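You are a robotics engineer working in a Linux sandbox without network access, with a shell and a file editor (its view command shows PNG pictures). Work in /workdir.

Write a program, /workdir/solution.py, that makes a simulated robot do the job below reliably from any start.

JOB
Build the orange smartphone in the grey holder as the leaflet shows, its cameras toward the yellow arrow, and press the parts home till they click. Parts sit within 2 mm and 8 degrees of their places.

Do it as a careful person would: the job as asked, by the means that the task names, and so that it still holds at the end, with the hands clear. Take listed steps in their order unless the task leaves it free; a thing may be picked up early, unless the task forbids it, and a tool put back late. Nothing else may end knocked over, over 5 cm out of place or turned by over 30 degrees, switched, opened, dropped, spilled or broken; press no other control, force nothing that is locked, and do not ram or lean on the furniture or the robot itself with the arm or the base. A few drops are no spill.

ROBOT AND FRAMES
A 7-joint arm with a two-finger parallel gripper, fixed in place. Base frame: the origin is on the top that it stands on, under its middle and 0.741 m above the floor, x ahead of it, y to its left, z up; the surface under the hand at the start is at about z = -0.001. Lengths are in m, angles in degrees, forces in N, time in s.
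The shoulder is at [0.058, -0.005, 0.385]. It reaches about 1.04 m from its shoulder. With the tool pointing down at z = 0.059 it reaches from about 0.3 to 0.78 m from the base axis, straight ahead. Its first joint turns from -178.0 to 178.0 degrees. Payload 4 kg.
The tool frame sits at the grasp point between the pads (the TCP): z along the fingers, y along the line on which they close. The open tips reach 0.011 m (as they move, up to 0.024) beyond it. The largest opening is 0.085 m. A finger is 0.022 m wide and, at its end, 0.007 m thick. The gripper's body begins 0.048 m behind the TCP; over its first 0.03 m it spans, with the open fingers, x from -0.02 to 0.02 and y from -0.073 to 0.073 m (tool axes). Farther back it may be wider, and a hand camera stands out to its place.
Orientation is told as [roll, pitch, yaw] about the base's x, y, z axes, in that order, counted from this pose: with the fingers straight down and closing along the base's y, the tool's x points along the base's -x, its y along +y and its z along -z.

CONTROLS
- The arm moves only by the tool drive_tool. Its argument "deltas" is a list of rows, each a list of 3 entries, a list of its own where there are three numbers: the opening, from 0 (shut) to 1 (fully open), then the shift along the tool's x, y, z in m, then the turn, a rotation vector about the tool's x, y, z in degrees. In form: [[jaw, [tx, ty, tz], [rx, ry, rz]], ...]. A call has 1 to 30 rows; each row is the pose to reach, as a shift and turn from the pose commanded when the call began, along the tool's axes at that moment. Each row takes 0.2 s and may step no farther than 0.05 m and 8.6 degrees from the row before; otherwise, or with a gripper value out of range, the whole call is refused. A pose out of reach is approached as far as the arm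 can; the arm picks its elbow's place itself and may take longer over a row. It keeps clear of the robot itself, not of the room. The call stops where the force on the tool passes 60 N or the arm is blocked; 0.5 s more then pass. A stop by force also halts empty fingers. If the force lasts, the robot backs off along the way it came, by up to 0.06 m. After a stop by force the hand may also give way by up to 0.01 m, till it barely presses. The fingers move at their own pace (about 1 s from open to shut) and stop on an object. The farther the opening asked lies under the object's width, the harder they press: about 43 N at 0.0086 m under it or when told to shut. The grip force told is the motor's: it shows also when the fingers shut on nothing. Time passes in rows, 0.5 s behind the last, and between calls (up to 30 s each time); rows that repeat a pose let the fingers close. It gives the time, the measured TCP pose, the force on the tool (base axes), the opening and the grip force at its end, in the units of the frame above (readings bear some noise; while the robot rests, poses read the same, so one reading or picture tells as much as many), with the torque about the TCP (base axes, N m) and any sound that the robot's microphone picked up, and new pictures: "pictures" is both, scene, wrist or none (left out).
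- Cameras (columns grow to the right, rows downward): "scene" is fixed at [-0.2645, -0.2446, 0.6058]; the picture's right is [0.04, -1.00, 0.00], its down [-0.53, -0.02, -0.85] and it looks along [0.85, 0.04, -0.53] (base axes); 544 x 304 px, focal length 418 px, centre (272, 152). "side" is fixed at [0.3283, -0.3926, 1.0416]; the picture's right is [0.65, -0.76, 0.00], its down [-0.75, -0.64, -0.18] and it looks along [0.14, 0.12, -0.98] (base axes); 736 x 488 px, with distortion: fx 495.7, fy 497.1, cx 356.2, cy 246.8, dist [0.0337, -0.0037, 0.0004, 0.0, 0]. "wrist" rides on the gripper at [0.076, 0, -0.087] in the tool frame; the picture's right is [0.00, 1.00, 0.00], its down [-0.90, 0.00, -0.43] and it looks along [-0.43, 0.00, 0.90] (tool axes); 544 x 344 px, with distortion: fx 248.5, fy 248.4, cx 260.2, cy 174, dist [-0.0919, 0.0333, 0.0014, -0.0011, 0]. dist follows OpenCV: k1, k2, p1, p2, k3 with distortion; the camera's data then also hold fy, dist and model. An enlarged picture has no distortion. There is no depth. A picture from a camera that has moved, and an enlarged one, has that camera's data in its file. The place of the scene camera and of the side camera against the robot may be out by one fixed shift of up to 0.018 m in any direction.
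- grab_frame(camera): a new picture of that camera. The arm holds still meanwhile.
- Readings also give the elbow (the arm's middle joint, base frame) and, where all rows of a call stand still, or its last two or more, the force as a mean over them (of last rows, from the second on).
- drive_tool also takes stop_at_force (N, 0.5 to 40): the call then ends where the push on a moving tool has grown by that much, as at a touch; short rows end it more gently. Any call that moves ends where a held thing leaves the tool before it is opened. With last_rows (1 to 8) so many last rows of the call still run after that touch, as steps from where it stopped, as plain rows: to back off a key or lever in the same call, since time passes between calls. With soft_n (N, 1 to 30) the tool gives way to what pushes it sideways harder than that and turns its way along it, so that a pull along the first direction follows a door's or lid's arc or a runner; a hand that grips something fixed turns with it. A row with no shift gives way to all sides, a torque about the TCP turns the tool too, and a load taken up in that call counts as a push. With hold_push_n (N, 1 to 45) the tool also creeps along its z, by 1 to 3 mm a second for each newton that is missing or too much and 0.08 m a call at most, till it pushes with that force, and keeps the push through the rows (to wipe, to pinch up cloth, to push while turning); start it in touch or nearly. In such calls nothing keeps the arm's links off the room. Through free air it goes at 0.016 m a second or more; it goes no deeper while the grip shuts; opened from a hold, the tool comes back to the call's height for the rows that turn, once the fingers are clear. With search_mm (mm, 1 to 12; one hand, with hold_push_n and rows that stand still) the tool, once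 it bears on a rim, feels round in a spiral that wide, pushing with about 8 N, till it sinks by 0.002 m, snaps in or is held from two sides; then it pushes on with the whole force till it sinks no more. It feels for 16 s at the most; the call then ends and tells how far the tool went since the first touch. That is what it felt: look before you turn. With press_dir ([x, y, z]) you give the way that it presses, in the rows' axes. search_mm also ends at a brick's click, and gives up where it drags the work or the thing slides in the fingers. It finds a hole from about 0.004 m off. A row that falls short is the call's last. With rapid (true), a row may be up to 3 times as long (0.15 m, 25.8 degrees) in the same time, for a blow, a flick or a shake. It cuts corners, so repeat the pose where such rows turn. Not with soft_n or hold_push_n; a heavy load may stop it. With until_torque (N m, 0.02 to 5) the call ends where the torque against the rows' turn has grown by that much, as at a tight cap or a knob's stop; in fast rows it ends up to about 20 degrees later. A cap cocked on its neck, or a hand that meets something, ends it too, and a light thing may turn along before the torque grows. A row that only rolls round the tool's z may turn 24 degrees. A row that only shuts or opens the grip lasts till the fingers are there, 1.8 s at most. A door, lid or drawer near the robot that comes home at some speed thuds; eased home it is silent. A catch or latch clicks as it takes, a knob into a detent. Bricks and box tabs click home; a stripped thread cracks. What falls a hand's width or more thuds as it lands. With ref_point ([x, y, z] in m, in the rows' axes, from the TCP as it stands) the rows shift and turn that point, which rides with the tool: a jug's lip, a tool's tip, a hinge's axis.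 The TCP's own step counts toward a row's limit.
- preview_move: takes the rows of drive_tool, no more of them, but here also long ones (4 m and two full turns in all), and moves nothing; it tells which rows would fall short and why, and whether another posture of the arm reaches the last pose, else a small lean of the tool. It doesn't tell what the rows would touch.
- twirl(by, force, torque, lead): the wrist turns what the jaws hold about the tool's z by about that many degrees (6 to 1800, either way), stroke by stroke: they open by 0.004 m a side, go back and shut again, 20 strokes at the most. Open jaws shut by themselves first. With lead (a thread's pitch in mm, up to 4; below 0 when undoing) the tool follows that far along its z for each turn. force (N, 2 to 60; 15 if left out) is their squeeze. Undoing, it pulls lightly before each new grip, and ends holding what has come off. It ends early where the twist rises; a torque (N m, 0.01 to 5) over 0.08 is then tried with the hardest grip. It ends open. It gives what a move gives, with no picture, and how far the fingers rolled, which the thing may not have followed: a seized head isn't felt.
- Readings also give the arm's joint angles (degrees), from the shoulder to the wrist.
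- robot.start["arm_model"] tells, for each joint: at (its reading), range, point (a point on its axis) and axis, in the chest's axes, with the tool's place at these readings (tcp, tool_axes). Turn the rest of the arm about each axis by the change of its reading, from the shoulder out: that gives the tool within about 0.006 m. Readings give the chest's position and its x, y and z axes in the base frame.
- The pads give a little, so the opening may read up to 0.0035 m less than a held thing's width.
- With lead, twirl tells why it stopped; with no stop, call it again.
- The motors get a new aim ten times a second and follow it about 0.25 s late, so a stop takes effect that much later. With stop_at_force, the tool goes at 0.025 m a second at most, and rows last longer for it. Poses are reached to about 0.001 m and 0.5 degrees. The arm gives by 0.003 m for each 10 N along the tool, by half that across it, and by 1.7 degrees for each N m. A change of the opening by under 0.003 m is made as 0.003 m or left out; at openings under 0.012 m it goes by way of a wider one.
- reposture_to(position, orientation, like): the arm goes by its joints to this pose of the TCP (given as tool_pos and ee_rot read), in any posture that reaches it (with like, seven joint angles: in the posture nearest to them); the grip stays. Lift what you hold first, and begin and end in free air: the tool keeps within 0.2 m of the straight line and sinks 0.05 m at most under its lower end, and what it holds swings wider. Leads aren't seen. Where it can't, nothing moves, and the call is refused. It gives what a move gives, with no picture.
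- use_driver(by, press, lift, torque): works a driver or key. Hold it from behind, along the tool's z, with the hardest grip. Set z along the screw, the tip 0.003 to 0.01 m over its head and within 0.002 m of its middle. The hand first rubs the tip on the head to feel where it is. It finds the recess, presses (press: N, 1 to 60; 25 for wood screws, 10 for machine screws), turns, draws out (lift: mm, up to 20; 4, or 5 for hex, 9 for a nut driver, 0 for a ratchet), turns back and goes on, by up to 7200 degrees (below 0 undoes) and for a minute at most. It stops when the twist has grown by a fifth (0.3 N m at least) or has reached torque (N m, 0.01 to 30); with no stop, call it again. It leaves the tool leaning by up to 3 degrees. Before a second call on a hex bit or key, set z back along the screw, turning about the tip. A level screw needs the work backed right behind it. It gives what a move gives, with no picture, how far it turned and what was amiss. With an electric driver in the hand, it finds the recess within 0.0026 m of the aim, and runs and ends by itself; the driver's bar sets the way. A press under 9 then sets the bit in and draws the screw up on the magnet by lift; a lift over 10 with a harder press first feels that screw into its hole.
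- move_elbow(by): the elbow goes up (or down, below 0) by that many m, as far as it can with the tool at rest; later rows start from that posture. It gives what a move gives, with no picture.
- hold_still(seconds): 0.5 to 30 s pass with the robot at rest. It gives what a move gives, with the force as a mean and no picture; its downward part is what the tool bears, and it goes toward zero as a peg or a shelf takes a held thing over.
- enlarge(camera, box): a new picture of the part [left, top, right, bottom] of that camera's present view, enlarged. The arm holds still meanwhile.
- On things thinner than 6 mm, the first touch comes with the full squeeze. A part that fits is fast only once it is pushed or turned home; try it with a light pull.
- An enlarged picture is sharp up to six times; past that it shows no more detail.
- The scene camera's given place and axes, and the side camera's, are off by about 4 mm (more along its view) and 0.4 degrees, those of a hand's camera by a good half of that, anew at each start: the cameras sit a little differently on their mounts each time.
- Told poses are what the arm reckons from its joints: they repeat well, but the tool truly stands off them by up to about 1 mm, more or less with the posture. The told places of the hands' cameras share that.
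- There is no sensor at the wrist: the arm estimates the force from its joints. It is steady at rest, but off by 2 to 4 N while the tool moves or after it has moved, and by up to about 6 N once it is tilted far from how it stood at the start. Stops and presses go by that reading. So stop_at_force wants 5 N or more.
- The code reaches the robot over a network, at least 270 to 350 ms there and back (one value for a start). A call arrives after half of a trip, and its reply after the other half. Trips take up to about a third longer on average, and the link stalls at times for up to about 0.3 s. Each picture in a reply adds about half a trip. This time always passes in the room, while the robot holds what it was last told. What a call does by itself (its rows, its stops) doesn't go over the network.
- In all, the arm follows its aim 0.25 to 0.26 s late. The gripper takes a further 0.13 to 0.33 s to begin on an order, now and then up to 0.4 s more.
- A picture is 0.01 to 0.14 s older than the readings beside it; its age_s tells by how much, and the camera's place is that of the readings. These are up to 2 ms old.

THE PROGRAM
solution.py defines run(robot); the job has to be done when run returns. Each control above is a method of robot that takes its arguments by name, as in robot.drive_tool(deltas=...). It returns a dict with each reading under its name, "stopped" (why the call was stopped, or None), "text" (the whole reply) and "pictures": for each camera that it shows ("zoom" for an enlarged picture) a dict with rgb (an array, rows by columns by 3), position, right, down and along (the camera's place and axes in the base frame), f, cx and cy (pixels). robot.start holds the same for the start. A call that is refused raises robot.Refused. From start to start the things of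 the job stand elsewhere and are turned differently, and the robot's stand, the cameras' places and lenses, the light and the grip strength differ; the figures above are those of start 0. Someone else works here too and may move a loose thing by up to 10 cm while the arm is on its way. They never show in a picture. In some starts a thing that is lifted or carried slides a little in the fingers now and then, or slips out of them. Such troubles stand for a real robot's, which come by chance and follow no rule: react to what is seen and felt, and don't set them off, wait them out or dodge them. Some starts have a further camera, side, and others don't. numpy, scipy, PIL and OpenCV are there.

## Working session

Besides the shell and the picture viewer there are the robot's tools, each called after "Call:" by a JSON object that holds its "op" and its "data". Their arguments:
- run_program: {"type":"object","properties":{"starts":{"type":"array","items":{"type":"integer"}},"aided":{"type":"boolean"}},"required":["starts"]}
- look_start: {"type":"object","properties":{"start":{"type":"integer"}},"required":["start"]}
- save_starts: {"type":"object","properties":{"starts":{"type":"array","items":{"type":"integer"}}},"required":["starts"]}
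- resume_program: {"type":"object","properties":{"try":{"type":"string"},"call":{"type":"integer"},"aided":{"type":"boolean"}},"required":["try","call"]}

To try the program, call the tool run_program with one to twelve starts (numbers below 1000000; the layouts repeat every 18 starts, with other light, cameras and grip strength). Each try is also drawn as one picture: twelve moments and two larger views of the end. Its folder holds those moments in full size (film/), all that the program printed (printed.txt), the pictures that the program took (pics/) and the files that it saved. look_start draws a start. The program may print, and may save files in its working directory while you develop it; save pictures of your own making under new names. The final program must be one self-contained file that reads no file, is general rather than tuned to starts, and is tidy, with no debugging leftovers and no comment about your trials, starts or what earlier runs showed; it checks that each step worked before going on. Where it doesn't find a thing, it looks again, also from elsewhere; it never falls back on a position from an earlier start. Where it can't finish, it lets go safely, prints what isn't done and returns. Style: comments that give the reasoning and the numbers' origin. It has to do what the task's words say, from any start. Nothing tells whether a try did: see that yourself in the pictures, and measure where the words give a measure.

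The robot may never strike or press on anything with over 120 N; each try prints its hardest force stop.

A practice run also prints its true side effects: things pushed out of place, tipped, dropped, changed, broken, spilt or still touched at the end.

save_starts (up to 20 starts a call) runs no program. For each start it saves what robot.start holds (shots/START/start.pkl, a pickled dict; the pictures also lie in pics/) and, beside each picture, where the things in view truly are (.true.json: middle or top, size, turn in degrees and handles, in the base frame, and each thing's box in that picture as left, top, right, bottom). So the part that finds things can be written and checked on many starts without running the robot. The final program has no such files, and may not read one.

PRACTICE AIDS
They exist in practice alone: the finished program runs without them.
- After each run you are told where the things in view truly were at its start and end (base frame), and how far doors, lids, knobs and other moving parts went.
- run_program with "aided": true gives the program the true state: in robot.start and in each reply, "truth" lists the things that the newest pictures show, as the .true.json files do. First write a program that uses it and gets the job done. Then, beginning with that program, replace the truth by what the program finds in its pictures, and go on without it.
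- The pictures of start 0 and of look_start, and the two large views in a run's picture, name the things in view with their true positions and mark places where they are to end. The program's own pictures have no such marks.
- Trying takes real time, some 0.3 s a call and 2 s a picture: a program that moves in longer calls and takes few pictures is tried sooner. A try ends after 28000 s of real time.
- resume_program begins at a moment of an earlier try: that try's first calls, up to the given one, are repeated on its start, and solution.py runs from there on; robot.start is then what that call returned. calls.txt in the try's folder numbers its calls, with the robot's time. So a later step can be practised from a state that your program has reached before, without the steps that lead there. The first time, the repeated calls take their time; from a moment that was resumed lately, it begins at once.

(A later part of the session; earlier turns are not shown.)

```bash
cd /workdir && wc -l src/* && ls runs | tail -5
```

```text
   65 src/1_geometry.py
  207 src/2_kit.py
  223 src/3_vision.py
  191 src/4_arm.py
  162 src/5_bench.py
  389 src/6_job.py
 1237 total
022_start3
022_start7
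023_start13
023_start3
023_start7
```

```bash
cd /workdir && cat src/1_geometry.py src/2_kit.py
```

```text
"""Builds the orange smartphone in its holder, in the leaflet's order.

Lengths are in mm and angles in degrees; poses are 4 x 4 matrices in the base frame.
"""
import functools
import itertools
from dataclasses import dataclass

import cv2
import numpy as np
from scipy.ndimage import binary_fill_holes
from scipy.spatial.transform import Rotation


class Trouble(Exception):
    """A step did not work out."""


# ------------------------------------------------------------------ geometry

DOWN = np.diag([-1.0, 1.0, -1.0, 1.0])  # the tool's axes at roll = pitch = yaw = 0
inv = np.linalg.inv
norm = np.linalg.norm


def pose(place=(0, 0, 0), turn=(0, 0, 0)):
    T = np.eye(4)
    T[:3, :3] = cv2.Rodrigues(np.radians(np.asarray(turn, float)))[0]
    T[:3, 3] = place
    return T


def level(x=0.0, y=0.0, z=0.0, yaw=0.0):
    return pose((x, y, z), (0, 0, yaw))


def carry(T, points):
    return np.asarray(points) @ T[:3, :3].T + T[:3, 3]


def turn_of(T):
    return Rotation.from_matrix(T[:3, :3]).as_rotvec(degrees=True)


def yaw_of(T):
    return np.degrees(np.arctan2(-T[0, 1], T[1, 1]))


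def tilt_of(T):
    return np.degrees(np.arccos(min(1.0, abs(T[2, 2]))))


def flattened(T):
    return level(*T[:3, 3], yaw_of(T))


def wrap(angle, period=360.0):
    return (angle + period / 2) % period - period / 2


def apart(A, B):
    """Distance between two poses as seen from above."""
    return norm(A[:2, 3] - B[:2, 3])


# ------------------------------------------------------------------- the kit
# Sizes, patterns and colours are measured on enlarged pictures of the kit. A model's
# origin is the middle of its underside; +y is the end that goes toward the arrow.

STEEL, WHITE, BLACK, SLATE = (150, 150, 148), (185, 185, 180), (45, 45, 48), (100, 103, 112)
GOLD, COPPER, RED, ORANGE = (175, 138, 48), (170, 98, 52), (165, 45, 42), (195, 72, 42)
GREEN, BLUE, LENS = (45, 108, 62), (40, 62, 120), (45, 55, 105)


@dataclass
class Face:
    """A level rounded rectangle of one colour.

    Where a wall has the colour of the face above it, the edge that shows is the wall's
    foot. `near` and `far` give that height for the sides toward and away from the camera.
    """
    colour: tuple
    w: float
    h: float
    z: float
    r: float = 0.0
    x: float = 0.0
    y: float = 0.0
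    near: float = None
    far: float = None

    def depth(self, points):
        """How far points lie inside the outline (negative outside)."""
        d = abs(points[..., :2] - (self.x, self.y)) - (self.w / 2 - self.r, self.h / 2 - self.r)
        return self.r - norm(np.maximum(d, 0), axis=-1) - np.minimum(d.max(-1), 0)

    def outline(self, step):
        """Rows of x, y, outward normal, near height and far height along the outline."""
        a, b, rows = self.w / 2 - self.r, self.h / 2 - self.r, []

        def spread(half):
            n = int(np.ceil(2 * half / step)) if half > 0.45 else 0
            return ((np.arange(n) + 0.5) * 2 / max(n, 1) - 1) * half

        for s in (1, -1):
            rows += [(u, s * self.h / 2, 0, s) for u in spread(a)]
            rows += [(s * self.w / 2, u, s, 0) for u in spread(b)]
        if self.r > 1.2 or not rows:
            n = 4 * int(np.ceil(2 * self.r / step))
            for t in (np.arange(n) + 0.5) * 2 * np.pi / n:
                c, s = np.cos(t), np.sin(t)
                rows.append((np.sign(c) * a + self.r * c, np.sign(s) * b + self.r * s, c, s))
        heights = [self.z if z is None else z for z in (self.near, self.far)]
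        return np.array([(x + self.x, y + self.y, nx, ny, *heights) for x, y, nx, ny in rows])


def disc(colour, d, z, **more):
    return Face(colour, d, d, z, d / 2, **more)


def grid(colour, w, h, z, xs, ys, **more):
    return [Face(colour, w, h, z, x=x, y=y, **more) for x in xs for y in ys]


class Model:
    """How a thing looks from above: faces painted one over the other."""

    def __init__(self, name, height, folds, faces, rim=True):
        self.name, self.faces, self.height = name, faces, height
        self.folds = folds  # it looks the same after 1/folds of a turn; 0 if it is round
        self.size = np.array([2 * max(abs(f.x) + f.w / 2 for f in faces),
                              2 * max(abs(f.y) + f.h / 2 for f in faces)])
        self.colours = np.array([f.colour for f in faces] + [(0, 0, 0)], float)
        outlines = [f.outline(np.sqrt(self.size.prod()) / 40 + 0.4) for f in faces]
        edges = np.vstack(outlines)
        inner, outer = (self.face_at(edges[:, :2] + s * edges[:, 2:4]) for s in (-0.1, 0.1))
        step = self.colours[outer] - self.colours[inner]
        keep = np.where(outer < 0, rim, step.any(1))
        # The colour step across an edge is known, except at the rim, where anything may lie behind.
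        step = np.where(outer[:, None] < 0, 0, step / np.maximum(norm(step, axis=1), 1)[:, None])
        self.edges, self.steps = edges[keep], step[keep]
        self.widths = np.repeat([min(f.w, f.h) for f in faces], [len(o) for o in outlines])[keep]
        # Points away from all edges, with the face that each lies on, for comparing colours.
        points = (np.random.default_rng(0).random((300, 2)) - 0.5) * self.size
        index, clear = self.face_at(points), np.min([abs(f.depth(points)) for f in faces], 0)
        keep = (index >= 0) & (clear > 0.2 + self.size.min() / 100)
        self.patches = np.c_[points, np.array([f.z for f in faces])[index]][keep], index[keep]

    @functools.lru_cache(maxsize=None)
    def blurred(self, blur):
        """The colours at the patches when details are smeared over `blur` mm."""
        points, own = self.patches
        index = self.face_at(points[:, None, :2] + blur * np.random.default_rng(0).normal(size=(24, 2)))
        return self.colours[np.where(index < 0, own[:, None], index)].mean(1)

    def overturned(self):
        """The plain shapes that a fallen part may show: on its back and, if it is stout, on a side."""
        body, (w, h), t = self.faces[0], self.size, self.height
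        folds = 2 if self.folds == 1 else self.folds
        return [Model(self.name, t, folds, [Face(body.colour, w, h, t - 0.3, body.r)])] + [
            Model(self.name, high, 2, [Face(body.colour, long - 0.6, t, high - 0.4)])
            for long, high in {(w, h), (h, w)} if high < 6 * t]

    def face_at(self, points):
        index = np.full(points.shape[:-1], -1)
        for k, face in enumerate(self.faces):
            index[face.depth(points) > 0] = k
        return index

    def corners(self, margin=0.0):
        x, y = self.size / 2 + margin
        return np.array(list(itertools.product((-x, x), (-y, y), (0, self.height))))

    def box(self, T, margin=0.0):
        corners = self.corners(margin)
        return T, corners[0], corners[-1]


FLOOR, RIM = 2.4, 3.8  # heights of the frame's pocket floors and of the walls between them

JACK = Model("headphone jack", 4.2, 2, [
    Face(GREEN, 7, 14, 4.0, 0.8), *grid(GOLD, 1.5, 2.2, 4.2, (-2, 2), (-4, 0, 4))])
EARPIECE = Model("earpiece", 3.4, 2, [Face(STEEL, 15, 9, 3.1, 0.8), Face(BLACK, 12, 6, 3.4, 1.5)])
FRONT_CAMERA = Model("front camera", 4.0, 4, [
    Face(GOLD, 9, 9, 3.7, 0.8), disc(BLACK, 6.4, 4), disc(LENS, 1.4, 4)])
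REAR_CAMERA = Model("rear camera", 5.0, 4, [
    Face(STEEL, 12, 12, 4.6, 0.8), disc(BLACK, 9.4, 5), disc(LENS, 2, 5)])
MOTOR = Model("vibration motor", 3.4, 0, [disc(STEEL, 10, 3.1), disc(RED, 8, 3.4)])
CARD_READER = Model("memory card reader", 3.2, 2, [
    Face(STEEL, 11, 14, 2.9, 0.8), *grid(GOLD, 0.8, 8, 3.2, np.arange(-3.5, 4, 1.4), (0,))])
SIM_READER = Model("sim reader", 3.2, 2, [
    Face(STEEL, 11, 24, 2.9, 0.8), *grid(BLACK, 2, 4, 3.2, (-2.4, 2.4), (-7, 0, 7))])
SPEAKER = Model("loudspeaker", 4.2, 2, [
    Face(BLACK, 19, 15, 3.9, 1.5, near=0.5), Face(SLATE, 14, 10, 4.2, 2)])
PORT_BOARD = Model("charging port board", 4.2, 1, [
    Face(GREEN, 28, 15, 1.6, 1), Face(STEEL, 8.8, 7, 4.2, 0.8, 2.5, -4),
    Face(BLACK, 8, 3.4, 2.6, 0, -8, 3.8, near=1.6)])
MAIN_BOARD = Model("main board", 2.6, 1, [
    Face(BLUE, 50, 22, 2.6, 1), Face(WHITE, 3.8, 13.2, 2.6, x=21.6),
    Face(GOLD, 14.55, 16.55, 1.6, 0.8, 11, near=2.6), Face(BLUE, 12.5, 14.5, 1.6, 0.5, 11),
    Face(GOLD, 24.55, 16.55, 1.6, 0.8, -10.5, near=2.6), Face(BLUE, 22.5, 14.5, 1.6, 0.5, -10.5),
    Face(BLACK, 8, 9, 1.6, x=11), Face(BLACK, 11, 11, 1.6, x=-13), Face(BLACK, 5, 7, 1.6, x=-3.5, y=2)])
SMALL_SHIELD = Model("small shield", 2.8, 2, [
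    Face(COPPER, 14, 16, 2.5, 0.6), *grid(BLACK, 1, 1, 2.8, (-3.5, 3.5), (-4, 0, 4), r=0.5)])
LARGE_SHIELD = Model("large shield", 2.8, 2, [
    Face(STEEL, 24, 16, 2.5, 0.6), *grid(BLACK, 1, 1, 2.8, (-6, 6), (-4, 0, 4), r=0.5)])
BATTERY = Model("battery", 4.6, 1, [
    Face(BLACK, 40, 57, 4.2, 1.5, near=0.5), Face(WHITE, 38, 49, 4.6, 0.5, y=-3),
    Face(COPPER, 38, 5.6, 4.6, y=24.9)])
WIDE_BRACKET = Model("wide bracket", 4.8, 2, [Face(BLACK, 53.2, 21, 4.6, near=3.8), Face(SLATE, 40, 14, 4.8)])
NARROW_BRACKET = Model("narrow bracket", 4.2, 2, [
    Face(WHITE, 52.6, 14, 4.0), *grid(GOLD, 40, 1.4, 4.2, (0,), (-3, 3))])
COVER = Model("orange cover", 7.8, 1, [
    Face(ORANGE, 59, 126, 7.8, 8, near=0), disc(GOLD, 8, 6.8, y=26),
    disc(BLACK, 10, 6.8, x=-18, y=51)])
SENSOR = Model("fingerprint sensor", 2.8, 0, [disc(STEEL, 12, 2.5), disc(WHITE, 10, 2.8)])
GLASS = Model("camera glass", 2.8, 4, [
    Face(STEEL, 15, 15, 2.5, 1.5), Face(BLACK, 13, 13, 2.8, 1), disc(LENS, 7, 2.8)])

# The middles of the frame's pockets, which are 0.3 mm wider all round than their parts.
POCKETS = {JACK: (22, 50), EARPIECE: (-2, 53), FRONT_CAMERA: (12, 53), REAR_CAMERA: (-18, 51),
           MOTOR: (21, -32), CARD_READER: (21, -16), SIM_READER: (21, 6), SPEAKER: (15, -50),
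           PORT_BOARD: (-10.5, -50), MAIN_BOARD: (0, 31.5), BATTERY: (-6.5, -10.5)}
FRAME = Model("frame", RIM, 1, [
    Face(STEEL, 59, 126, FLOOR, 8), Face(BLACK, 56.4, 123.4, RIM, 6.7, near=FLOOR),
    *[Face(STEEL, *(part.size + 0.6), FLOOR, 0 if part.folds else 5.3, x, y, near=RIM)
      for part, (x, y) in POCKETS.items()]], rim=False)  # its shiny rim shows several edges

# The holder's bed carries the frame. The arrow is drawn as a disc inside its triangle.
PLATE, BED = 10.2, 24.0
SCREW_HEADS = grid(WHITE, 7.6, 7.6, PLATE + 1, (-42.5, 42.5), (-79, 79), r=3.8)
HOLDER = Model("holder", BED, 1, [
    Face(SLATE, 101, 174, PLATE, 6), Face(BLACK, 45, 134, BED, near=PLATE),
    *grid(BLACK, 67, 16, BED + 3, (0,), (-59, 59), near=PLATE), *SCREW_HEADS, disc(GOLD, 13, BED, y=75)])
HOLDER_BOXES = [((-50.5, -87, 0), (50.5, 87, PLATE + 1)), ((-22.5, -67, 0), (22.5, 87, BED))] + [
    ((x - 5.5, y - 8, 0), (x + 5.5, y + 8, BED + 3.9)) for x in (-28, 28) for y in (-59, 59)]

# The sides of the two shut fingers as the wrist camera sees them, with the slit between the pads.
FINGERS = Model("fingers", 0, 2, [Face(SLATE, 11.2, 33.8, 0), Face(BLACK, 1.6, 33.8, 0)])


@dataclass(eq=False)
class Step:
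    """A part, what it goes onto, and its seat there."""
    part: Model
    base: Model
    seat: np.ndarray
    proud: float = 0.0  # how far a catch holds it above its seat until it is pressed; 0 if it drops in
    mouth: float = RIM - FLOOR  # the height above the seat from which walls guide it
    entry: tuple = (0, 0, 4.5)  # where it comes in from


def pocket(part, proud=0.0, **more):
    return Step(part, FRAME, level(*POCKETS[part], FLOOR), proud, **more)


# The leaflet's steps 2 to 12, one to a line. Within a line, the order leaves room for the fingers.
STEPS = [
    Step(FRAME, HOLDER, level(z=BED), mouth=6.0),
    pocket(JACK), pocket(EARPIECE),
    pocket(FRONT_CAMERA, 1.4), pocket(REAR_CAMERA, 1.4),
    pocket(MOTOR), pocket(CARD_READER), pocket(SIM_READER),
    pocket(SPEAKER), pocket(PORT_BOARD, 1.4),
    pocket(MAIN_BOARD, 1.4, entry=(0, -1.4, 0)),  # from above it would catch the jack, 0.5 mm away
    Step(LARGE_SHIELD, MAIN_BOARD, level(-10.5, 0, 1.8), 1.2), Step(SMALL_SHIELD, MAIN_BOARD, level(11, 0, 1.8), 1.2),
    pocket(BATTERY, 1.4),
    Step(WIDE_BRACKET, FRAME, level(0, 31.5, RIM), 1.2), Step(NARROW_BRACKET, FRAME, level(0, -50, RIM), 1.2),
    Step(COVER, FRAME, level(z=FLOOR), 1.4, mouth=7.0),
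    Step(SENSOR, COVER, level(0, 26, 6.8), 1.0), Step(GLASS, COVER, level(-18, 51, 6.8), 1.0)]
```

```bash
cd /workdir && cat src/3_vision.py src/4_arm.py
```

```text
# -------------------------------------------------------------------- vision


def told_pose(picture):
    T = pose(np.array(picture["position"]) * 1000)
    T[:3, :3] = Rotation.from_matrix(np.transpose([picture[k] for k in ("right", "down", "along")])).as_matrix()
    return T


class View:
    """An undistorted picture, its camera's pose, and boxes (pose, low, high) that hide things in it."""

    def __init__(self, picture, T=None, boxes=()):
        rgb, self.f = np.ascontiguousarray(picture["rgb"]), picture["f"]
        self.centre = np.array([picture["cx"], picture["cy"]]) - 0.5
        if picture.get("dist") is not None:
            K = np.array([[self.f, 0, self.centre[0]], [0, self.f, self.centre[1]], [0, 0, 1]])
            lens = K.copy()
            lens[1, 1] = picture.get("fy", self.f)
            rgb = cv2.undistort(rgb, lens, np.array(picture["dist"], float), None, K)
        self.rgb = cv2.GaussianBlur(rgb.astype(np.float32), (0, 0), 0.7)
        self.shape = np.array(rgb.shape[1::-1])
        self.T = told_pose(picture) if T is None else T
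        self.boxes = list(boxes)

    def pixels(self, points):
        q = (points - self.T[:3, 3]) @ self.T[:3, :3]
        return self.centre + self.f * q[..., :2] / np.maximum(q[..., 2:], 1)

    def sample(self, pixels):
        return cv2.remap(self.rgb, np.clip(pixels, -9, 9999).astype(np.float32), None, cv2.INTER_CUBIC,
                         borderMode=cv2.BORDER_REPLICATE)

    def ground(self, pixel, z):
        """Where a pixel's ray meets the height z."""
        ray = self.T[:3, :3] @ np.append((pixel - self.centre) / self.f, 1)
        return self.T[:3, 3] + ray * (z - self.T[2, 3]) / min(ray[2], -0.2)

    def grain(self, point):
        """The size of a pixel at a point."""
        return max((point - self.T[:3, 3]) @ self.T[:3, 2], 1) / self.f

    def shows(self, points):
        pixels = self.pixels(points)
        seen = ((pixels > 3) & (pixels < self.shape - 4)).all(-1)
        for T, low, high in self.boxes:
            eye = carry(inv(T), self.T[:3, 3])
            ray = carry(inv(T), points) - eye + 1e-9
            a, b = (low - eye) / ray, (high - eye) / ray
            enter, leave = np.minimum(a, b).max(-1), np.maximum(a, b).min(-1)
            seen &= (enter > leave) | (enter > 1) | (leave < 0)
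        return seen


def edges_of(model, T, eye):
    """The model's edge points and normals, in its own axes, as they show from `eye`."""
    e = model.edges
    toward = ((carry(inv(T), eye)[:2] - e[:, :2]) * e[:, 2:4]).sum(1) > 0
    return np.c_[e[:, :2], np.where(toward, e[:, 4], e[:, 5])], np.c_[e[:, 2:4], np.zeros(len(e))]


class Match:
    """The picture's edges within `reach` pixels of where a model at T would have them."""

    def __init__(self, view, model, T, reach):
        points, normals = edges_of(model, T, view.T[:3, 3])
        seen = view.shows(carry(T, points)) & (model.widths > 3 * view.grain(T[:3, 3]))
        self.count, self.points, self.across = seen.sum(), points[seen], np.zeros((0, 2))
        self.found = self.weight = np.zeros(0)
        self.known = known = model.steps[seen].any(1)
        if not self.count:
            return
        normals, steps = normals[seen], model.steps[seen]
        at = view.pixels(carry(T, self.points))
        along = view.pixels(carry(T, self.points + 0.1 * np.cross(normals, (0, 0, 1)))) - at
        along /= norm(along, axis=1)[:, None]
        across = along[:, ::-1] * (1, -1)
        outward = view.pixels(carry(T, self.points + 0.1 * normals)) - at
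        self.across = across * np.sign((outward * across).sum(1))[:, None]
        s = np.arange(-reach - 1.5, reach + 1.6, 0.5)
        line = at[:, None] + s[:, None] * self.across[:, None]
        profile = sum(view.sample(line + k * along[:, None]) for k in (-1.2, 0, 1.2)) / 3
        slope, s = profile[:, 4:] - profile[:, :-4], s[3:-3]
        power = np.where(known[:, None], (slope * steps[:, None]).sum(2), norm(slope, axis=2))
        before, here, after = power[:, :-2], power[:, 1:-1], power[:, 2:]
        peaks = np.where((here >= before) & (here >= after) & (here > 6), here, 0)  # grain stays under 6
        best = np.arange(self.count), np.argmax(np.sqrt(peaks) * np.exp(-0.5 * (s / reach) ** 2), 1)
        a, b, c = before[best], here[best], after[best]
        offset = s[best[1]] + np.clip(0.25 * (a - c) / np.minimum(a - 2 * b + c, -1e-6), -0.25, 0.25)
        self.found = (at * self.across).sum(1) + offset
        # Rims are bevelled and catch the light, so printed edges count for more.
        self.weight = (peaks[best] > 0) * np.where(known, 1.0, 0.25)

    def misses(self, view, T):
        return (view.pixels(carry(T, self.points)) * self.across).sum(1) - self.found


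def adjust(sights, spread, reaches):
    """Robust least squares on edges.

    sights(x) lists (view, model, pose) for the unknowns x, which lie within about `spread`
    of zero. Returns x and, for each sight, the share of its visible edges that agree.
    """
    x, stiffness = np.zeros(len(spread)), 1 / np.square(spread)
    for reach in reaches:
        matches = [Match(*sight, reach) for sight in sights(x)]

        def misses(values):
            return np.concatenate([m.misses(view, T) for m, (view, _, T) in zip(matches, sights(values))])

        r, weight = misses(x), np.concatenate([m.weight for m in matches])
        J = np.stack([(misses(x + e) - r) * 1e3 for e in 1e-3 * np.eye(len(x))], 1)
        d = np.zeros(len(x))
        for k in range(6):
            w = weight / (1 + ((r + J @ d) / max(0.7, reach / (1 + k))) ** 2) ** 2 / 0.4 ** 2
            d = -np.linalg.solve((J.T * w) @ J + np.diag(stiffness), (J.T * w) @ r + stiffness * x)
        x += d
    shares = []
    for m, (view, _, T) in zip(matches, sights(x)):
        slack = 1 + np.where(m.weight < 1, 0.2, 0.03) / view.grain(T[:3, 3])
        agree = (m.weight > 0) & (abs(m.misses(view, T)) < slack)
        # Many things have a like outline, so the pattern inside has to agree as well.
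        kinds = [agree[kind].mean() for kind in (m.known, ~m.known) if kind.sum() >= 6]
        shares.append(np.prod(kinds) ** (1 / len(kinds)) if kinds else 0.0)
    return x, shares


def fit(model, views, T, spread, off=0.8):
    """Refines a pose that is right to about `off` mm; returns it and the least share of agreeing edges."""
    def sights(x):
        moved = T @ pose(x[:3], x[3:6])
        # Each further picture's told place is good to 0.15 mm against the first one's.
        shifts = np.vstack([np.zeros(3), x[6:].reshape(-1, 3)])
        return [(view, model, pose(shift) @ moved) for view, shift in zip(views, shifts)]

    reach = np.clip(off / min(view.grain(T[:3, 3]) for view in views), 3, 24)
    x, shares = adjust(sights, [*spread] + [0.15] * (3 * len(views) - 3), np.geomspace(reach, 2, 4))
    return T @ pose(x[:3], x[3:6]), min(shares)


def hue(rgb):
    """Colour without brightness, and brightness, both on a log scale."""
    logs = np.log(np.maximum(rgb, 0) + 15)
    return logs - logs.mean(-1, keepdims=True), logs.mean(-1)


def likeness(view, model, T):
    """How well the colours inside the outline agree with the model's, from 0 to 1."""
    points, index = model.patches
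    points = carry(T, points)
    seen = view.shows(points)
    if seen.mean() < 0.25:
        return 0.0
    index = index[seen]
    tint, light = hue(view.sample(view.pixels(points[seen])[None])[0])
    tint0, light0 = hue(model.blurred(round(1.2 * view.grain(T[:3, 3]), 1))[seen])
    weight = 1 / np.sqrt(np.bincount(index)[index])
    gain = np.clip(np.average(light - light0, weights=weight), -0.7, 0.6)  # from deep shade to glare
    miss = (norm(tint - tint0, axis=1) / (0.25 + 0.3 * norm(tint0, axis=1))) ** 4 + ((light - light0 - gain) / 0.55) ** 4
    return np.average(1 / (1 + miss), weights=weight)


@dataclass
class Sighting:
    score: float
    T: np.ndarray


def edge_directions(view, points, cell):
    """The picture laid onto a grid of points, as the doubled direction of its edges."""
    over = int(np.clip(round(cell / view.grain(points.mean((0, 1)))), 1, 3))
    flat = view.sample(cv2.resize(view.pixels(points), None, fx=over, fy=over))
    flat = cv2.resize(flat, points.shape[1::-1], interpolation=cv2.INTER_AREA)
    flat = cv2.GaussianBlur(np.log(np.maximum(flat, 0) + 25), (0, 0), 0.6)
    gx, gy = (cv2.Sobel(flat, -1, *order, scale=1 / 8) for order in ((1, 0), (0, 1)))
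    xx, yy, xy = (gx * gx).sum(2), (gy * gy).sum(2), (gx * gy).sum(2)
    return (np.dstack([xx - yy, 2 * xy]) * (view.shows(points) / (xx + yy + 0.06 ** 2))[..., None]).astype(np.float32)


def spot(view, model, guess, radius, swing=180.0, spread=(2, 2, 0.5, 0.1, 0.1, 5)):
    """Sightings of a model within `radius` and `swing` of a guess, in the guess's plane, best first.

    Edge directions propose places whatever lies behind; fitted edges and colours then score them.
    A wide search is made on a coarse grid first.
    """
    eye, top, coarse = view.T[:3, 3], np.median(model.edges[:, 5]), radius > 30
    size = np.sqrt(model.size.prod())
    cell = max(size / 30 + 0.4 if coarse else size / 45, 0.25, 0.8 * view.grain(guess[:3, 3]))
    half = int(norm(model.size) / 2 / cell) + 3
    n = int(radius / cell) + half
    ticks = np.arange(-n, n + 1) * cell
    points = carry(guess, np.dstack([*np.meshgrid(ticks, ticks), np.full((len(ticks),) * 2, top)]))
    field = edge_directions(view, points, cell)
    swing = min(swing, 180 / model.folds) if model.folds else 0
    yaws = np.linspace(-swing, swing, 2 * int(np.radians(swing) * half / 1.7 + 1) + 1) if swing > 3 else [0]
    scores = []
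    for yaw in yaws:
        turn = level(yaw=yaw)
        edge, normal = (carry(turn, v[model.widths > 2 * cell]) for v in edges_of(model, guess @ turn, eye))
        ray = carry(inv(guess), eye) - edge
        edge = edge + ray * (top - edge[:, 2:]) / ray[:, 2:]
        column, row = np.clip(np.round(edge[:, :2] / cell).astype(int) + half, 0, 2 * half).T
        pattern = np.zeros((2 * half + 1, 2 * half + 1, 2), np.float32)
        np.add.at(pattern, (row, column), np.c_[normal[:, 0] ** 2 - normal[:, 1] ** 2, 2 * normal[:, 0] * normal[:, 1]])
        scores.append(cv2.matchTemplate(field, pattern / len(edge), cv2.TM_CCORR))
    scores = np.array(scores)
    best, ranked = scores.max(0), []
    peaks = np.argwhere((best > 0.15) & (best == cv2.dilate(best, np.ones((5, 5)))))
    for r, c in sorted(peaks, key=lambda peak: -best[tuple(peak)])[:25]:
        # Edges hardly tell a thing from itself turned end for end; its colours do.
        for reverse in (0, 180) if swing == 180 else (0,):
            T = guess @ level(ticks[c + half], ticks[r + half], 0, yaws[scores[:, r, c].argmax()] + reverse)
            ranked.append(Sighting(best[r, c] * likeness(view, model, T), T))
    sightings = []
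    for candidate in sorted(ranked, key=lambda s: -s.score)[:3]:
        if candidate.score > 0.08 and coarse:
            sightings += spot(view, model, candidate.T, min(3 * cell, 30), 8, spread)[:1]
        elif candidate.score > 0.08 and not any(s.score > 0.9 for s in sightings):
            T, share = fit(model, [view], candidate.T, spread, 2 * cell)
            sightings.append(Sighting(share * likeness(view, model, T), T))
    return sorted(sightings, key=lambda s: -s.score)



# ------------------------------------------------------------------- the arm

OPEN, PAD = 85.0, 11.0  # the widest opening, and half a finger's width
GIVE = 2.3  # N for each mm that the hand is sent on past a touch


def fingertip(opening):
    """How far the tips reach beyond the TCP; they swing on links 57.5 mm long, and give when pressed together."""
    return np.sqrt(57.5 ** 2 - (opening / 2 - 5.5) ** 2) - 33.4 - 0.3 * (opening < 1)


def line(A, B, step=40.0, turn=8.0):
    """Poses from A (left out) to B, one for each row."""
    shift, turning = B[:3, 3] - A[:3, 3], turn_of(inv(A) @ B)
    n = int(max(norm(shift) / step, norm(turning) / turn)) + 1
    return [pose(shift * k / n) @ A @ pose(turn=turning * k / n) for k in range(1, n + 1)]


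def raised(T, by):
    return level(z=by) @ T


class Arm:
    """Moves the tool and takes pictures with the wrist camera."""

    def __init__(self, robot):
        self.robot, self.jaw, self.clicks = robot, OPEN, 0
        start = robot.start
        self.read(start)
        self.lens = start["pictures"]["wrist"]
        self.mount = inv(self.T) @ told_pose(self.lens)
        joints = (np.array(start["arm_model"]["point"]) @ start["chest axes"] + start["chest position"]) * 1000
        self.shoulder = np.append(joints[0, :2], joints[1, 2])
        upper, fore, self.hand = norm(np.diff([joints[1], joints[3], joints[5], self.T[:3, 3]], axis=0), axis=1)
        # The wrist's distance from the shoulder with the elbow almost folded, and almost straight.
        bends = np.radians([start["arm_model"]["range"][3][1] - 1, 16])
        self.spans = np.sqrt(upper ** 2 + fore ** 2 + 2 * upper * fore * np.cos(bends))

    def read(self, reply):
        self.T = pose(np.array(reply["tool_pos"]) * 1000)
        self.T[:3, :3] = Rotation.from_euler("xyz", reply["ee_rot"], degrees=True).as_matrix() @ DOWN[:3, :3]
        self.opening, self.stopped = reply["opening"] * 1000, reply["stopped"]
        self.joints, self.force = np.array(reply["joint angles"]), np.array(reply["contact_force"])
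        self.clicks += any(sound in str(reply.get("heard")) for sound in ("snap", "click"))

    def wrist(self, T):
        return carry(T, (0, 0, -self.hand)) - self.shoulder

    def heading(self, T):
        """The yaw at which the last joint is in the middle of its range (the camera faces outward)."""
        x, y, _ = self.wrist(T)
        return np.degrees(np.arctan2(y, x)) + 180

    def twist(self, T):
        return wrap(yaw_of(T) - self.heading(T))

    def leeway(self, T):
        """How far a pose is within reach."""
        span = norm(self.wrist(T))
        return min(span - self.spans[0], self.spans[1] - span)

    def within_reach(self, T):
        wrist = self.wrist(T)
        radius = np.clip(norm(wrist[:2]), *np.sqrt(np.maximum(self.spans ** 2 - wrist[2] ** 2, 0)))
        return level(*wrist[:2] * (radius / norm(wrist[:2]) - 1)) @ T

    def upright(self, x, y, z, twist=0.0):
        return level(x, y, z, self.heading(level(x, y) @ DOWN) + twist) @ DOWN

    def drive(self, poses, rest=3, **options):
        """Rows count from the measured pose, so that a call that fell short does not mislead the next.

        The arm lags behind its aim, so the last pose is held for `rest` more rows before it is read.
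        """
        steps = [inv(self.T) @ T for T in poses + poses[-1:] * rest]
        rows = [[self.jaw / OPEN, (S[:3, 3] / 1000).tolist(), turn_of(S).tolist()] for S in steps]
        self.read(self.robot.drive_tool(deltas=rows, **options))
        if self.stopped and not options:
            raise Trouble(f"the arm stopped: {self.stopped}")

    def is_at(self, T, slack):
        miss = inv(self.T) @ T
        return norm(miss[:3, 3]) < slack and norm(turn_of(miss)) < slack / 2

    def follow(self, poses):
        """Drives along a path through free air; returns whether the arm kept to it."""
        for k in range(0, len(poses), 25):
            path = [self.T] + line(self.T, poses[k], 48, 8.5) + poses[k + 1:k + 25]
            self.drive(path[1:])
            if norm(self.force) > 13:  # twice what the estimate may be off by
                back = path[np.argmin([norm((T - self.T)[:3, 3]) for T in path[1:]])::-1][:4]
                self.drive(line(self.T, back[0]) + back[1:])
                raise Trouble("the hand met something")
            if not self.is_at(path[-1], 12):
                return False
        return True

    def move(self, T, step=40.0):
        for _ in range(3):
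            self.follow(line(self.T, T, step))
            if self.is_at(T, 2.5):
                return
        raise Trouble("the arm does not get to its aim")

    def rise(self, by):
        self.drive(line(self.T, raised(self.T, by), 10))

    def grip(self, opening):
        self.jaw = float(np.clip(opening, 0, OPEN))
        self.drive([self.T], rest=0)

    def travel(self, goal, height):
        """Goes up, across at `height` and down to the goal, turning the way that the last joint allows."""
        A, B = (self.within_reach(raised(T, max(height - T[2, 3], 0))) for T in (self.T, goal))
        twist = self.joints[6] + wrap(self.twist(A) - self.joints[6])
        turning = self.heading(B) - self.heading(A) + self.twist(B) - twist
        leans = [turn_of(level(yaw=-yaw_of(T)) @ T @ DOWN) for T in (A, B)]
        n = int(max(norm(B[:3, 3] - A[:3, 3]) / 30, (abs(turning) + norm(leans[1] - leans[0])) / 8)) + 1
        across = [self.within_reach(level(*A[:3, 3] * (1 - t) + B[:3, 3] * t, yaw_of(A) + turning * t)
                                    @ pose(turn=leans[0] * (1 - t) + leans[1] * t) @ DOWN)
                  for t in np.linspace(0, 1, n + 1)]
        path = [T for ends in zip([self.T, A] + across, [A] + across) for T in line(*ends, turn=8.4)]
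        # The elbow drifts sideways over many moves; it is put back up before it comes near anything.
        if not self.follow(path) or abs(self.joints[2]) > 40 or abs(self.joints[4]) > 110:
            self.reposture(self.within_reach(raised(B, 50)))
        if not self.is_at(goal, 2.5):
            self.move(goal)

    def reposture(self, T):
        if self.T[2, 3] < T[2, 3] - 5:
            self.follow(line(self.T, self.within_reach(raised(self.T, T[2, 3] - self.T[2, 3]))))
        angles = Rotation.from_matrix((T @ DOWN)[:3, :3]).as_euler("xyz", degrees=True)
        self.read(self.robot.reposture_to(position=(T[:3, 3] / 1000).tolist(), orientation=angles.tolist(),
                                          like=[self.heading(T) - 180, 45, 0, 95, 0, 40, self.twist(T)]))
        if self.stopped:
            raise Trouble(f"the arm stopped: {self.stopped}")

    def settle(self, goal, points, slack, entry=(0, 0, 0)):
        """Brings points that ride with the tool within `slack` (level) and 0.25 mm (upright) of their goal.

        The arm ignores steps under a millimetre, and after a larger one it lands some 0.25 mm long
        or short. So it backs out along `entry`, steps to and fro along each axis that is still off,
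        and returns, until the reading is good.
        """
        for k in range(15):
            here, ease = carry(self.T, points), 1 + k / 12
            misses = carry(goal, points) - here
            move, middle = misses.mean(0), here.mean(0)
            off = abs(move) > np.array([slack, slack, 0.25]) * ease
            askew = (abs(misses - move) > np.array([1.2 * slack, 1.2 * slack, 0.3]) * ease).any()
            if not (askew or off.any()):
                return
            # Small misses are mostly chance, and are not passed on to the aim in full.
            move *= off * np.where(abs(move) > 0.9, 1, 0.6)
            there = pose(middle + move, askew * 0.8 * turn_of(goal @ inv(self.T))) @ pose(-middle) @ self.T
            if askew or off[:2].any():
                outside = pose(entry) @ there
                aside = pose(1.6 * off) @ outside @ level(yaw=1.2 * askew)
                path = [outside] * bool(np.any(entry)) + line(pose(entry) @ self.T, aside) + [aside, outside, outside]
            else:
                path = [raised(there, 1.6)] * 2
            self.drive(path + [there], rest=3)

    def touch(self, depth, force=6.0):
        """Sinks slowly until something bears; returns whether it did."""
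        self.drive(line(self.T, raised(self.T, -depth), max(1.0, depth / 29)), rest=0, stop_at_force=force)
        return bool(self.stopped)

    def fingers(self):
        """Boxes round the pads, their backs and their links."""
        half, tip, boxes = self.opening / 2, fingertip(self.opening), []
        for T in (self.T, self.T @ level(yaw=180)):
            boxes += [(T, np.array([-12, half - 0.2, tip - 40]), np.array([12, half + 8, tip + 0.5])),
                      (T, np.array([-9, half + 6, tip - 40]), np.array([9, half + 17, tip - 4])),
                      (T, np.array([-20, half - 6, -80]), np.array([20, half + 50, tip - 38]))]
        return boxes

    def look(self, points=None):
        """A picture of the given points, as large as it gets, or of the whole view."""
        camera, size = self.T @ self.mount, np.array(self.lens["rgb"].shape[1::-1])
        low, high = np.zeros(2), size
        if points is not None:
            q = carry(inv(camera), points)
            pixels = (self.lens["cx"], self.lens["cy"]) + self.lens["f"] * q[:, :2] / np.maximum(q[:, 2:], 1)
            low, high = np.clip([pixels.min(0), pixels.max(0)], 0, size)
        extent = size * max(((high - low) / size).max(), 1 / 6)
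        corner = np.clip((low + high - extent) / 2, 0, size - extent)
        reply = self.robot.enlarge(camera="wrist", box=[int(v) for v in (*corner, *(corner + extent))])
        return View(reply["pictures"]["zoom"], camera, self.fingers())
```

```bash
cd /workdir && cat src/5_bench.py
```

```text
# ----------------------------------------------------------------- the bench

MAT, STAND = 3.8, 7.0  # a mat's thickness, and the height of the stands that carry the parts on it
SURVEY = 310.0  # the TCP's height for looking round, above the leaflets
CARRY = 75.0  # the TCP's height above the table on the way, clear of the finished phone
TILE = 130.0  # so much of the table shows the smallest part well enough in one picture
FLAT = (2, 2, 0.01, 0.1, 0.1, 5)  # how far off the pose of a level thing at a known height may be
# Points on the outside of the hand and its camera, in the tool's axes.
HULL = np.array([(105, 0, -95), (80, 25, -85), (80, -25, -85), (-40, 0, -90), (45, 0, -150), (-45, 0, -150)]
                + [(0, side * y, z) for side in (1, -1) for y, z in ((45, -20), (70, -55), (45, -150))])


class Bench:
    """Finds things, and keeps track of where they are and where there is room."""

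    def __init__(self, robot, arm):
        self.robot, self.arm = robot, arm
        self.at = {}  # the latest pose of each thing that has been seen
        self.shapes = {}  # the shapes shown by parts that do not lie face up
        self.stands = []  # boxes round the empty stands
        self.missed = []  # (thing, pose) where a closer look did not find it
        self.overviews = []  # (wide view, where it shows bare table, where it shows table or mat)
        self.table = 0.0

    def find_holder(self):
        """The fixed cameras suggest where the holder is and the hand's camera confirms it."""
        def suggestions():
            for camera in sorted(set(self.robot.start["pictures"]) - {"wrist"}):
                view = View(self.robot.grab_frame(camera=camera)["pictures"][camera])
                yield from (s.T for s in spot(view, HOLDER, level(450, 0, self.table), 850)[:2] if s.score > 0.3)
            for bearing, distance in itertools.product((0, -40, 40, -80, 80), (400, 650)):
                yield level(yaw=bearing) @ level(distance, 0, self.table)

        for guess in suggestions():
            self.oversee(guess[:3, 3])
            for sighting in spot(self.overviews[-1][0], HOLDER, guess, 250, spread=(5, 5, 10, 0.1, 0.1, 5)):
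                if sighting.score > 0.5:
                    self.at[HOLDER], self.table = flattened(sighting.T), sighting.T[2, 3]
                    return
        raise Trouble("the holder is not in sight")

    def oversee(self, point):
        """Takes a wide view from high above a point, or from as near to that as the arm gets."""
        arm = self.arm
        out = point[:2] - arm.shoulder[:2]
        place = arm.shoulder[:2] + out * np.clip(norm(out), 300, 670) / norm(out)
        arm.jaw = 0
        arm.travel(arm.upright(*place, SURVEY, np.copysign(90, arm.joints[6])), SURVEY)
        view = arm.look()
        # The table is the commonest colour with little red in it; the mats have still less.
        tint = hue(cv2.blur(view.rgb, (3, 3)))[0]
        cool = tint[(tint[..., 0] < -0.1) & (tint[..., 1] > tint[..., 2] + 0.08)]
        table = np.median(cool, axis=0) if len(cool) else np.array([-0.3, 0.2, 0.1])
        bare = norm(tint - table, axis=2) < 0.11
        low = cv2.morphologyEx((bare | (tint[..., 0] < table[0])).astype(np.uint8), cv2.MORPH_OPEN, np.ones((5, 5)))
        self.overviews.append((view, cv2.medianBlur(bare.astype(np.uint8), 3), binary_fill_holes(low)))

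    def survey(self, wanted, near, enough):
        """Looks over the table round the holder, outward from `near`, until each wanted part scores `enough`.

        `wanted` gives the shapes to look for, for each part.
        """
        tiles = carry(self.at[HOLDER], [(x * TILE, y * TILE, 0) for x in range(-2, 4) for y in (-1, 0, 1)])
        tiles = [near] + [t for t in tiles if norm(t[:2] - near[:2]) > 30]
        best = dict.fromkeys(sorted(wanted, key=lambda part: -part.size.prod()), 0.45)
        half = TILE / 2 + 12 + 0.7 * min(part.size.max() for part in wanted)
        while tiles and min(best.values()) < enough:
            # The hand stays where it is for as long as that gives a good view of some tile.
            offsets = abs(carry(inv(self.arm.T), tiles))
            handy = (offsets[:, 0] < 55) & (offsets[:, 1] < 210) & (self.arm.T[2, 3] > SURVEY - 10)
            k = np.argmin(norm(tiles - near, axis=1) - 1000 * handy)
            tile = tiles.pop(k)
            if not handy[k]:
                self.oversee(tile)
            guess = level(*tile[:2], self.table + 6, yaw_of(self.arm.T))
            view = self.arm.look(carry(guess, [(x, y, 0) for x in (-half, half) for y in (-half, half)]))
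            for part, shape in [(part, shape) for part in best if best[part] < enough for shape in wanted[part]]:
                for sighting in spot(view, shape, guess, half + 15, spread=(4, 4, 4, 0.1, 0.1, 5)):
                    T = flattened(sighting.T)
                    score = sighting.score * view.shows(carry(T, shape.patches[0])).mean() * self.credit(part, T)
                    if score > best[part]:
                        best[part], self.at[part], self.shapes[part] = score, T, shape

    def credit(self, part, T):
        """A sighting counts less off the table (on a leaflet), on another thing, and where it misled before."""
        on_table = self.seen_against(T[None, :3, 3], 1).max() > 0
        return on_table * 0.7 ** (np.isfinite(self.overlap(T[None, :3, 3], part))
                                  + sum(p is part and apart(T, was) < 5 for p, was in self.missed))

    def search(self, part):
        last = [T for p, T in self.missed if p is part] or [self.at[HOLDER]]
        self.survey({part: [part] + part.overturned}, last[-1][:3, 3], 0.72)
        if part not in self.at:
            raise Trouble(f"the {part.name} is not in sight")

    def shape(self, part):
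        return self.shapes.get(part, part)

    def lose(self, part, T):
        self.at.pop(part, None)
        self.missed.append((part, T))

    def examine(self, part):
        """Measures a loose part from close by, however it lies and whatever it lies on; returns the view."""
        T = self.at[part]
        view = self.arm.look(carry(T, part.corners(16)))
        middle = view.pixels(T[:3, 3])
        heights = {3 * round(z / 3) for z in (T[2, 3], self.table + MAT / 2, self.table + MAT + STAND)}
        guesses = [pose(view.ground(middle, z) - T[:3, 3]) @ T for z in heights]
        best = Sighting(0.5, None)
        for shape in [part] + part.overturned:
            for guess in guesses:
                for sighting in spot(view, shape, guess, 16, spread=(6, 6, 6, 8, 8, 5)):
                    # A plain shape also fits the outline of the part face up, so it has to fit much better.
                    if sighting.score - 0.2 * (shape is not part) > best.score:
                        best, self.shapes[part] = Sighting(sighting.score - 0.2 * (shape is not part), sighting.T), shape
            if shape is part and best.score > 0.65:
                break
        if best.T is None:
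            self.lose(part, T)
            raise Trouble(f"the {part.name} is not where it was")
        # The tilt of a small thing is uncertain: it counts only if it lifts a corner noticeably.
        T, shape = best.T, self.shapes[part]
        if np.ptp(carry(T, shape.corners())[::2, 2]) < 1.5 or tilt_of(T) < 1.5 or shape is not part:
            T = flattened(fit(shape, [view], flattened(T), (3, 3, 3, 0.1, 0.1, 3))[0])
        self.at[part] = T if shape.folds else T @ level(yaw=yaw_of(self.at[HOLDER]) - yaw_of(T))
        return view

    def overlap(self, points, but):
        """How far points would have to rise to be clear of all things but one; -inf if none is under them."""
        boxes = self.stands + [(self.at[HOLDER], low, high) for low, high in HOLDER_BOXES] + [
            self.shape(thing).box(T, 0.3) for thing, T in self.at.items() if thing not in (HOLDER, but)]
        depths, span = [-np.inf], norm(np.ptp(points, axis=0)) + 110
        for T, low, high in boxes:
            if norm(T[:2, 3] - points[0, :2]) < span:
                q = carry(inv(T), points)
                depths += list(high[2] - q[((q[:, :2] > low[:2]) & (q[:, :2] < high[:2])).all(1), 2])
        return max(depths)

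    def seen_against(self, points, layer):
        """For each wide view, 1 where it shows a point against that layer, -1 against anything else, 0 if not at all."""
        votes = []
        for view, *layers in self.overviews:
            column, row = np.moveaxis(np.clip(view.pixels(points), 0, view.shape - 1).round().astype(int), -1, 0)
            votes.append(view.shows(points) * (2 * layers[layer][row, column].astype(int) - 1))
        return np.array(votes)

    def doubts(self, T):
        """How many points of the hand would be where the camera has not seen through to the table."""
        return (self.seen_against(carry(T, HULL), 1).max(0) < 1).sum()

    def free_places(self, radius):
        """Places round the holder with that much bare table round them."""
        holder = self.at[HOLDER]
        places = carry(holder, [(x, y, 0) for x in range(-300, 401, 20) for y in range(-300, 141, 20)])
        around = np.array([(x, y, 0) for x in np.linspace(-1, 1, 11) for y in np.linspace(-1, 1, 11) if x * x + y * y <= 1])
        bare = (self.seen_against(places[:, None] + radius * around, 0).sum(0) > 0).all(1)
        for thing, T in self.at.items():
            bare &= (abs(carry(inv(T), places)[:, :2]) > thing.size / 2 + radius).any(1)
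        return places[bare]
```

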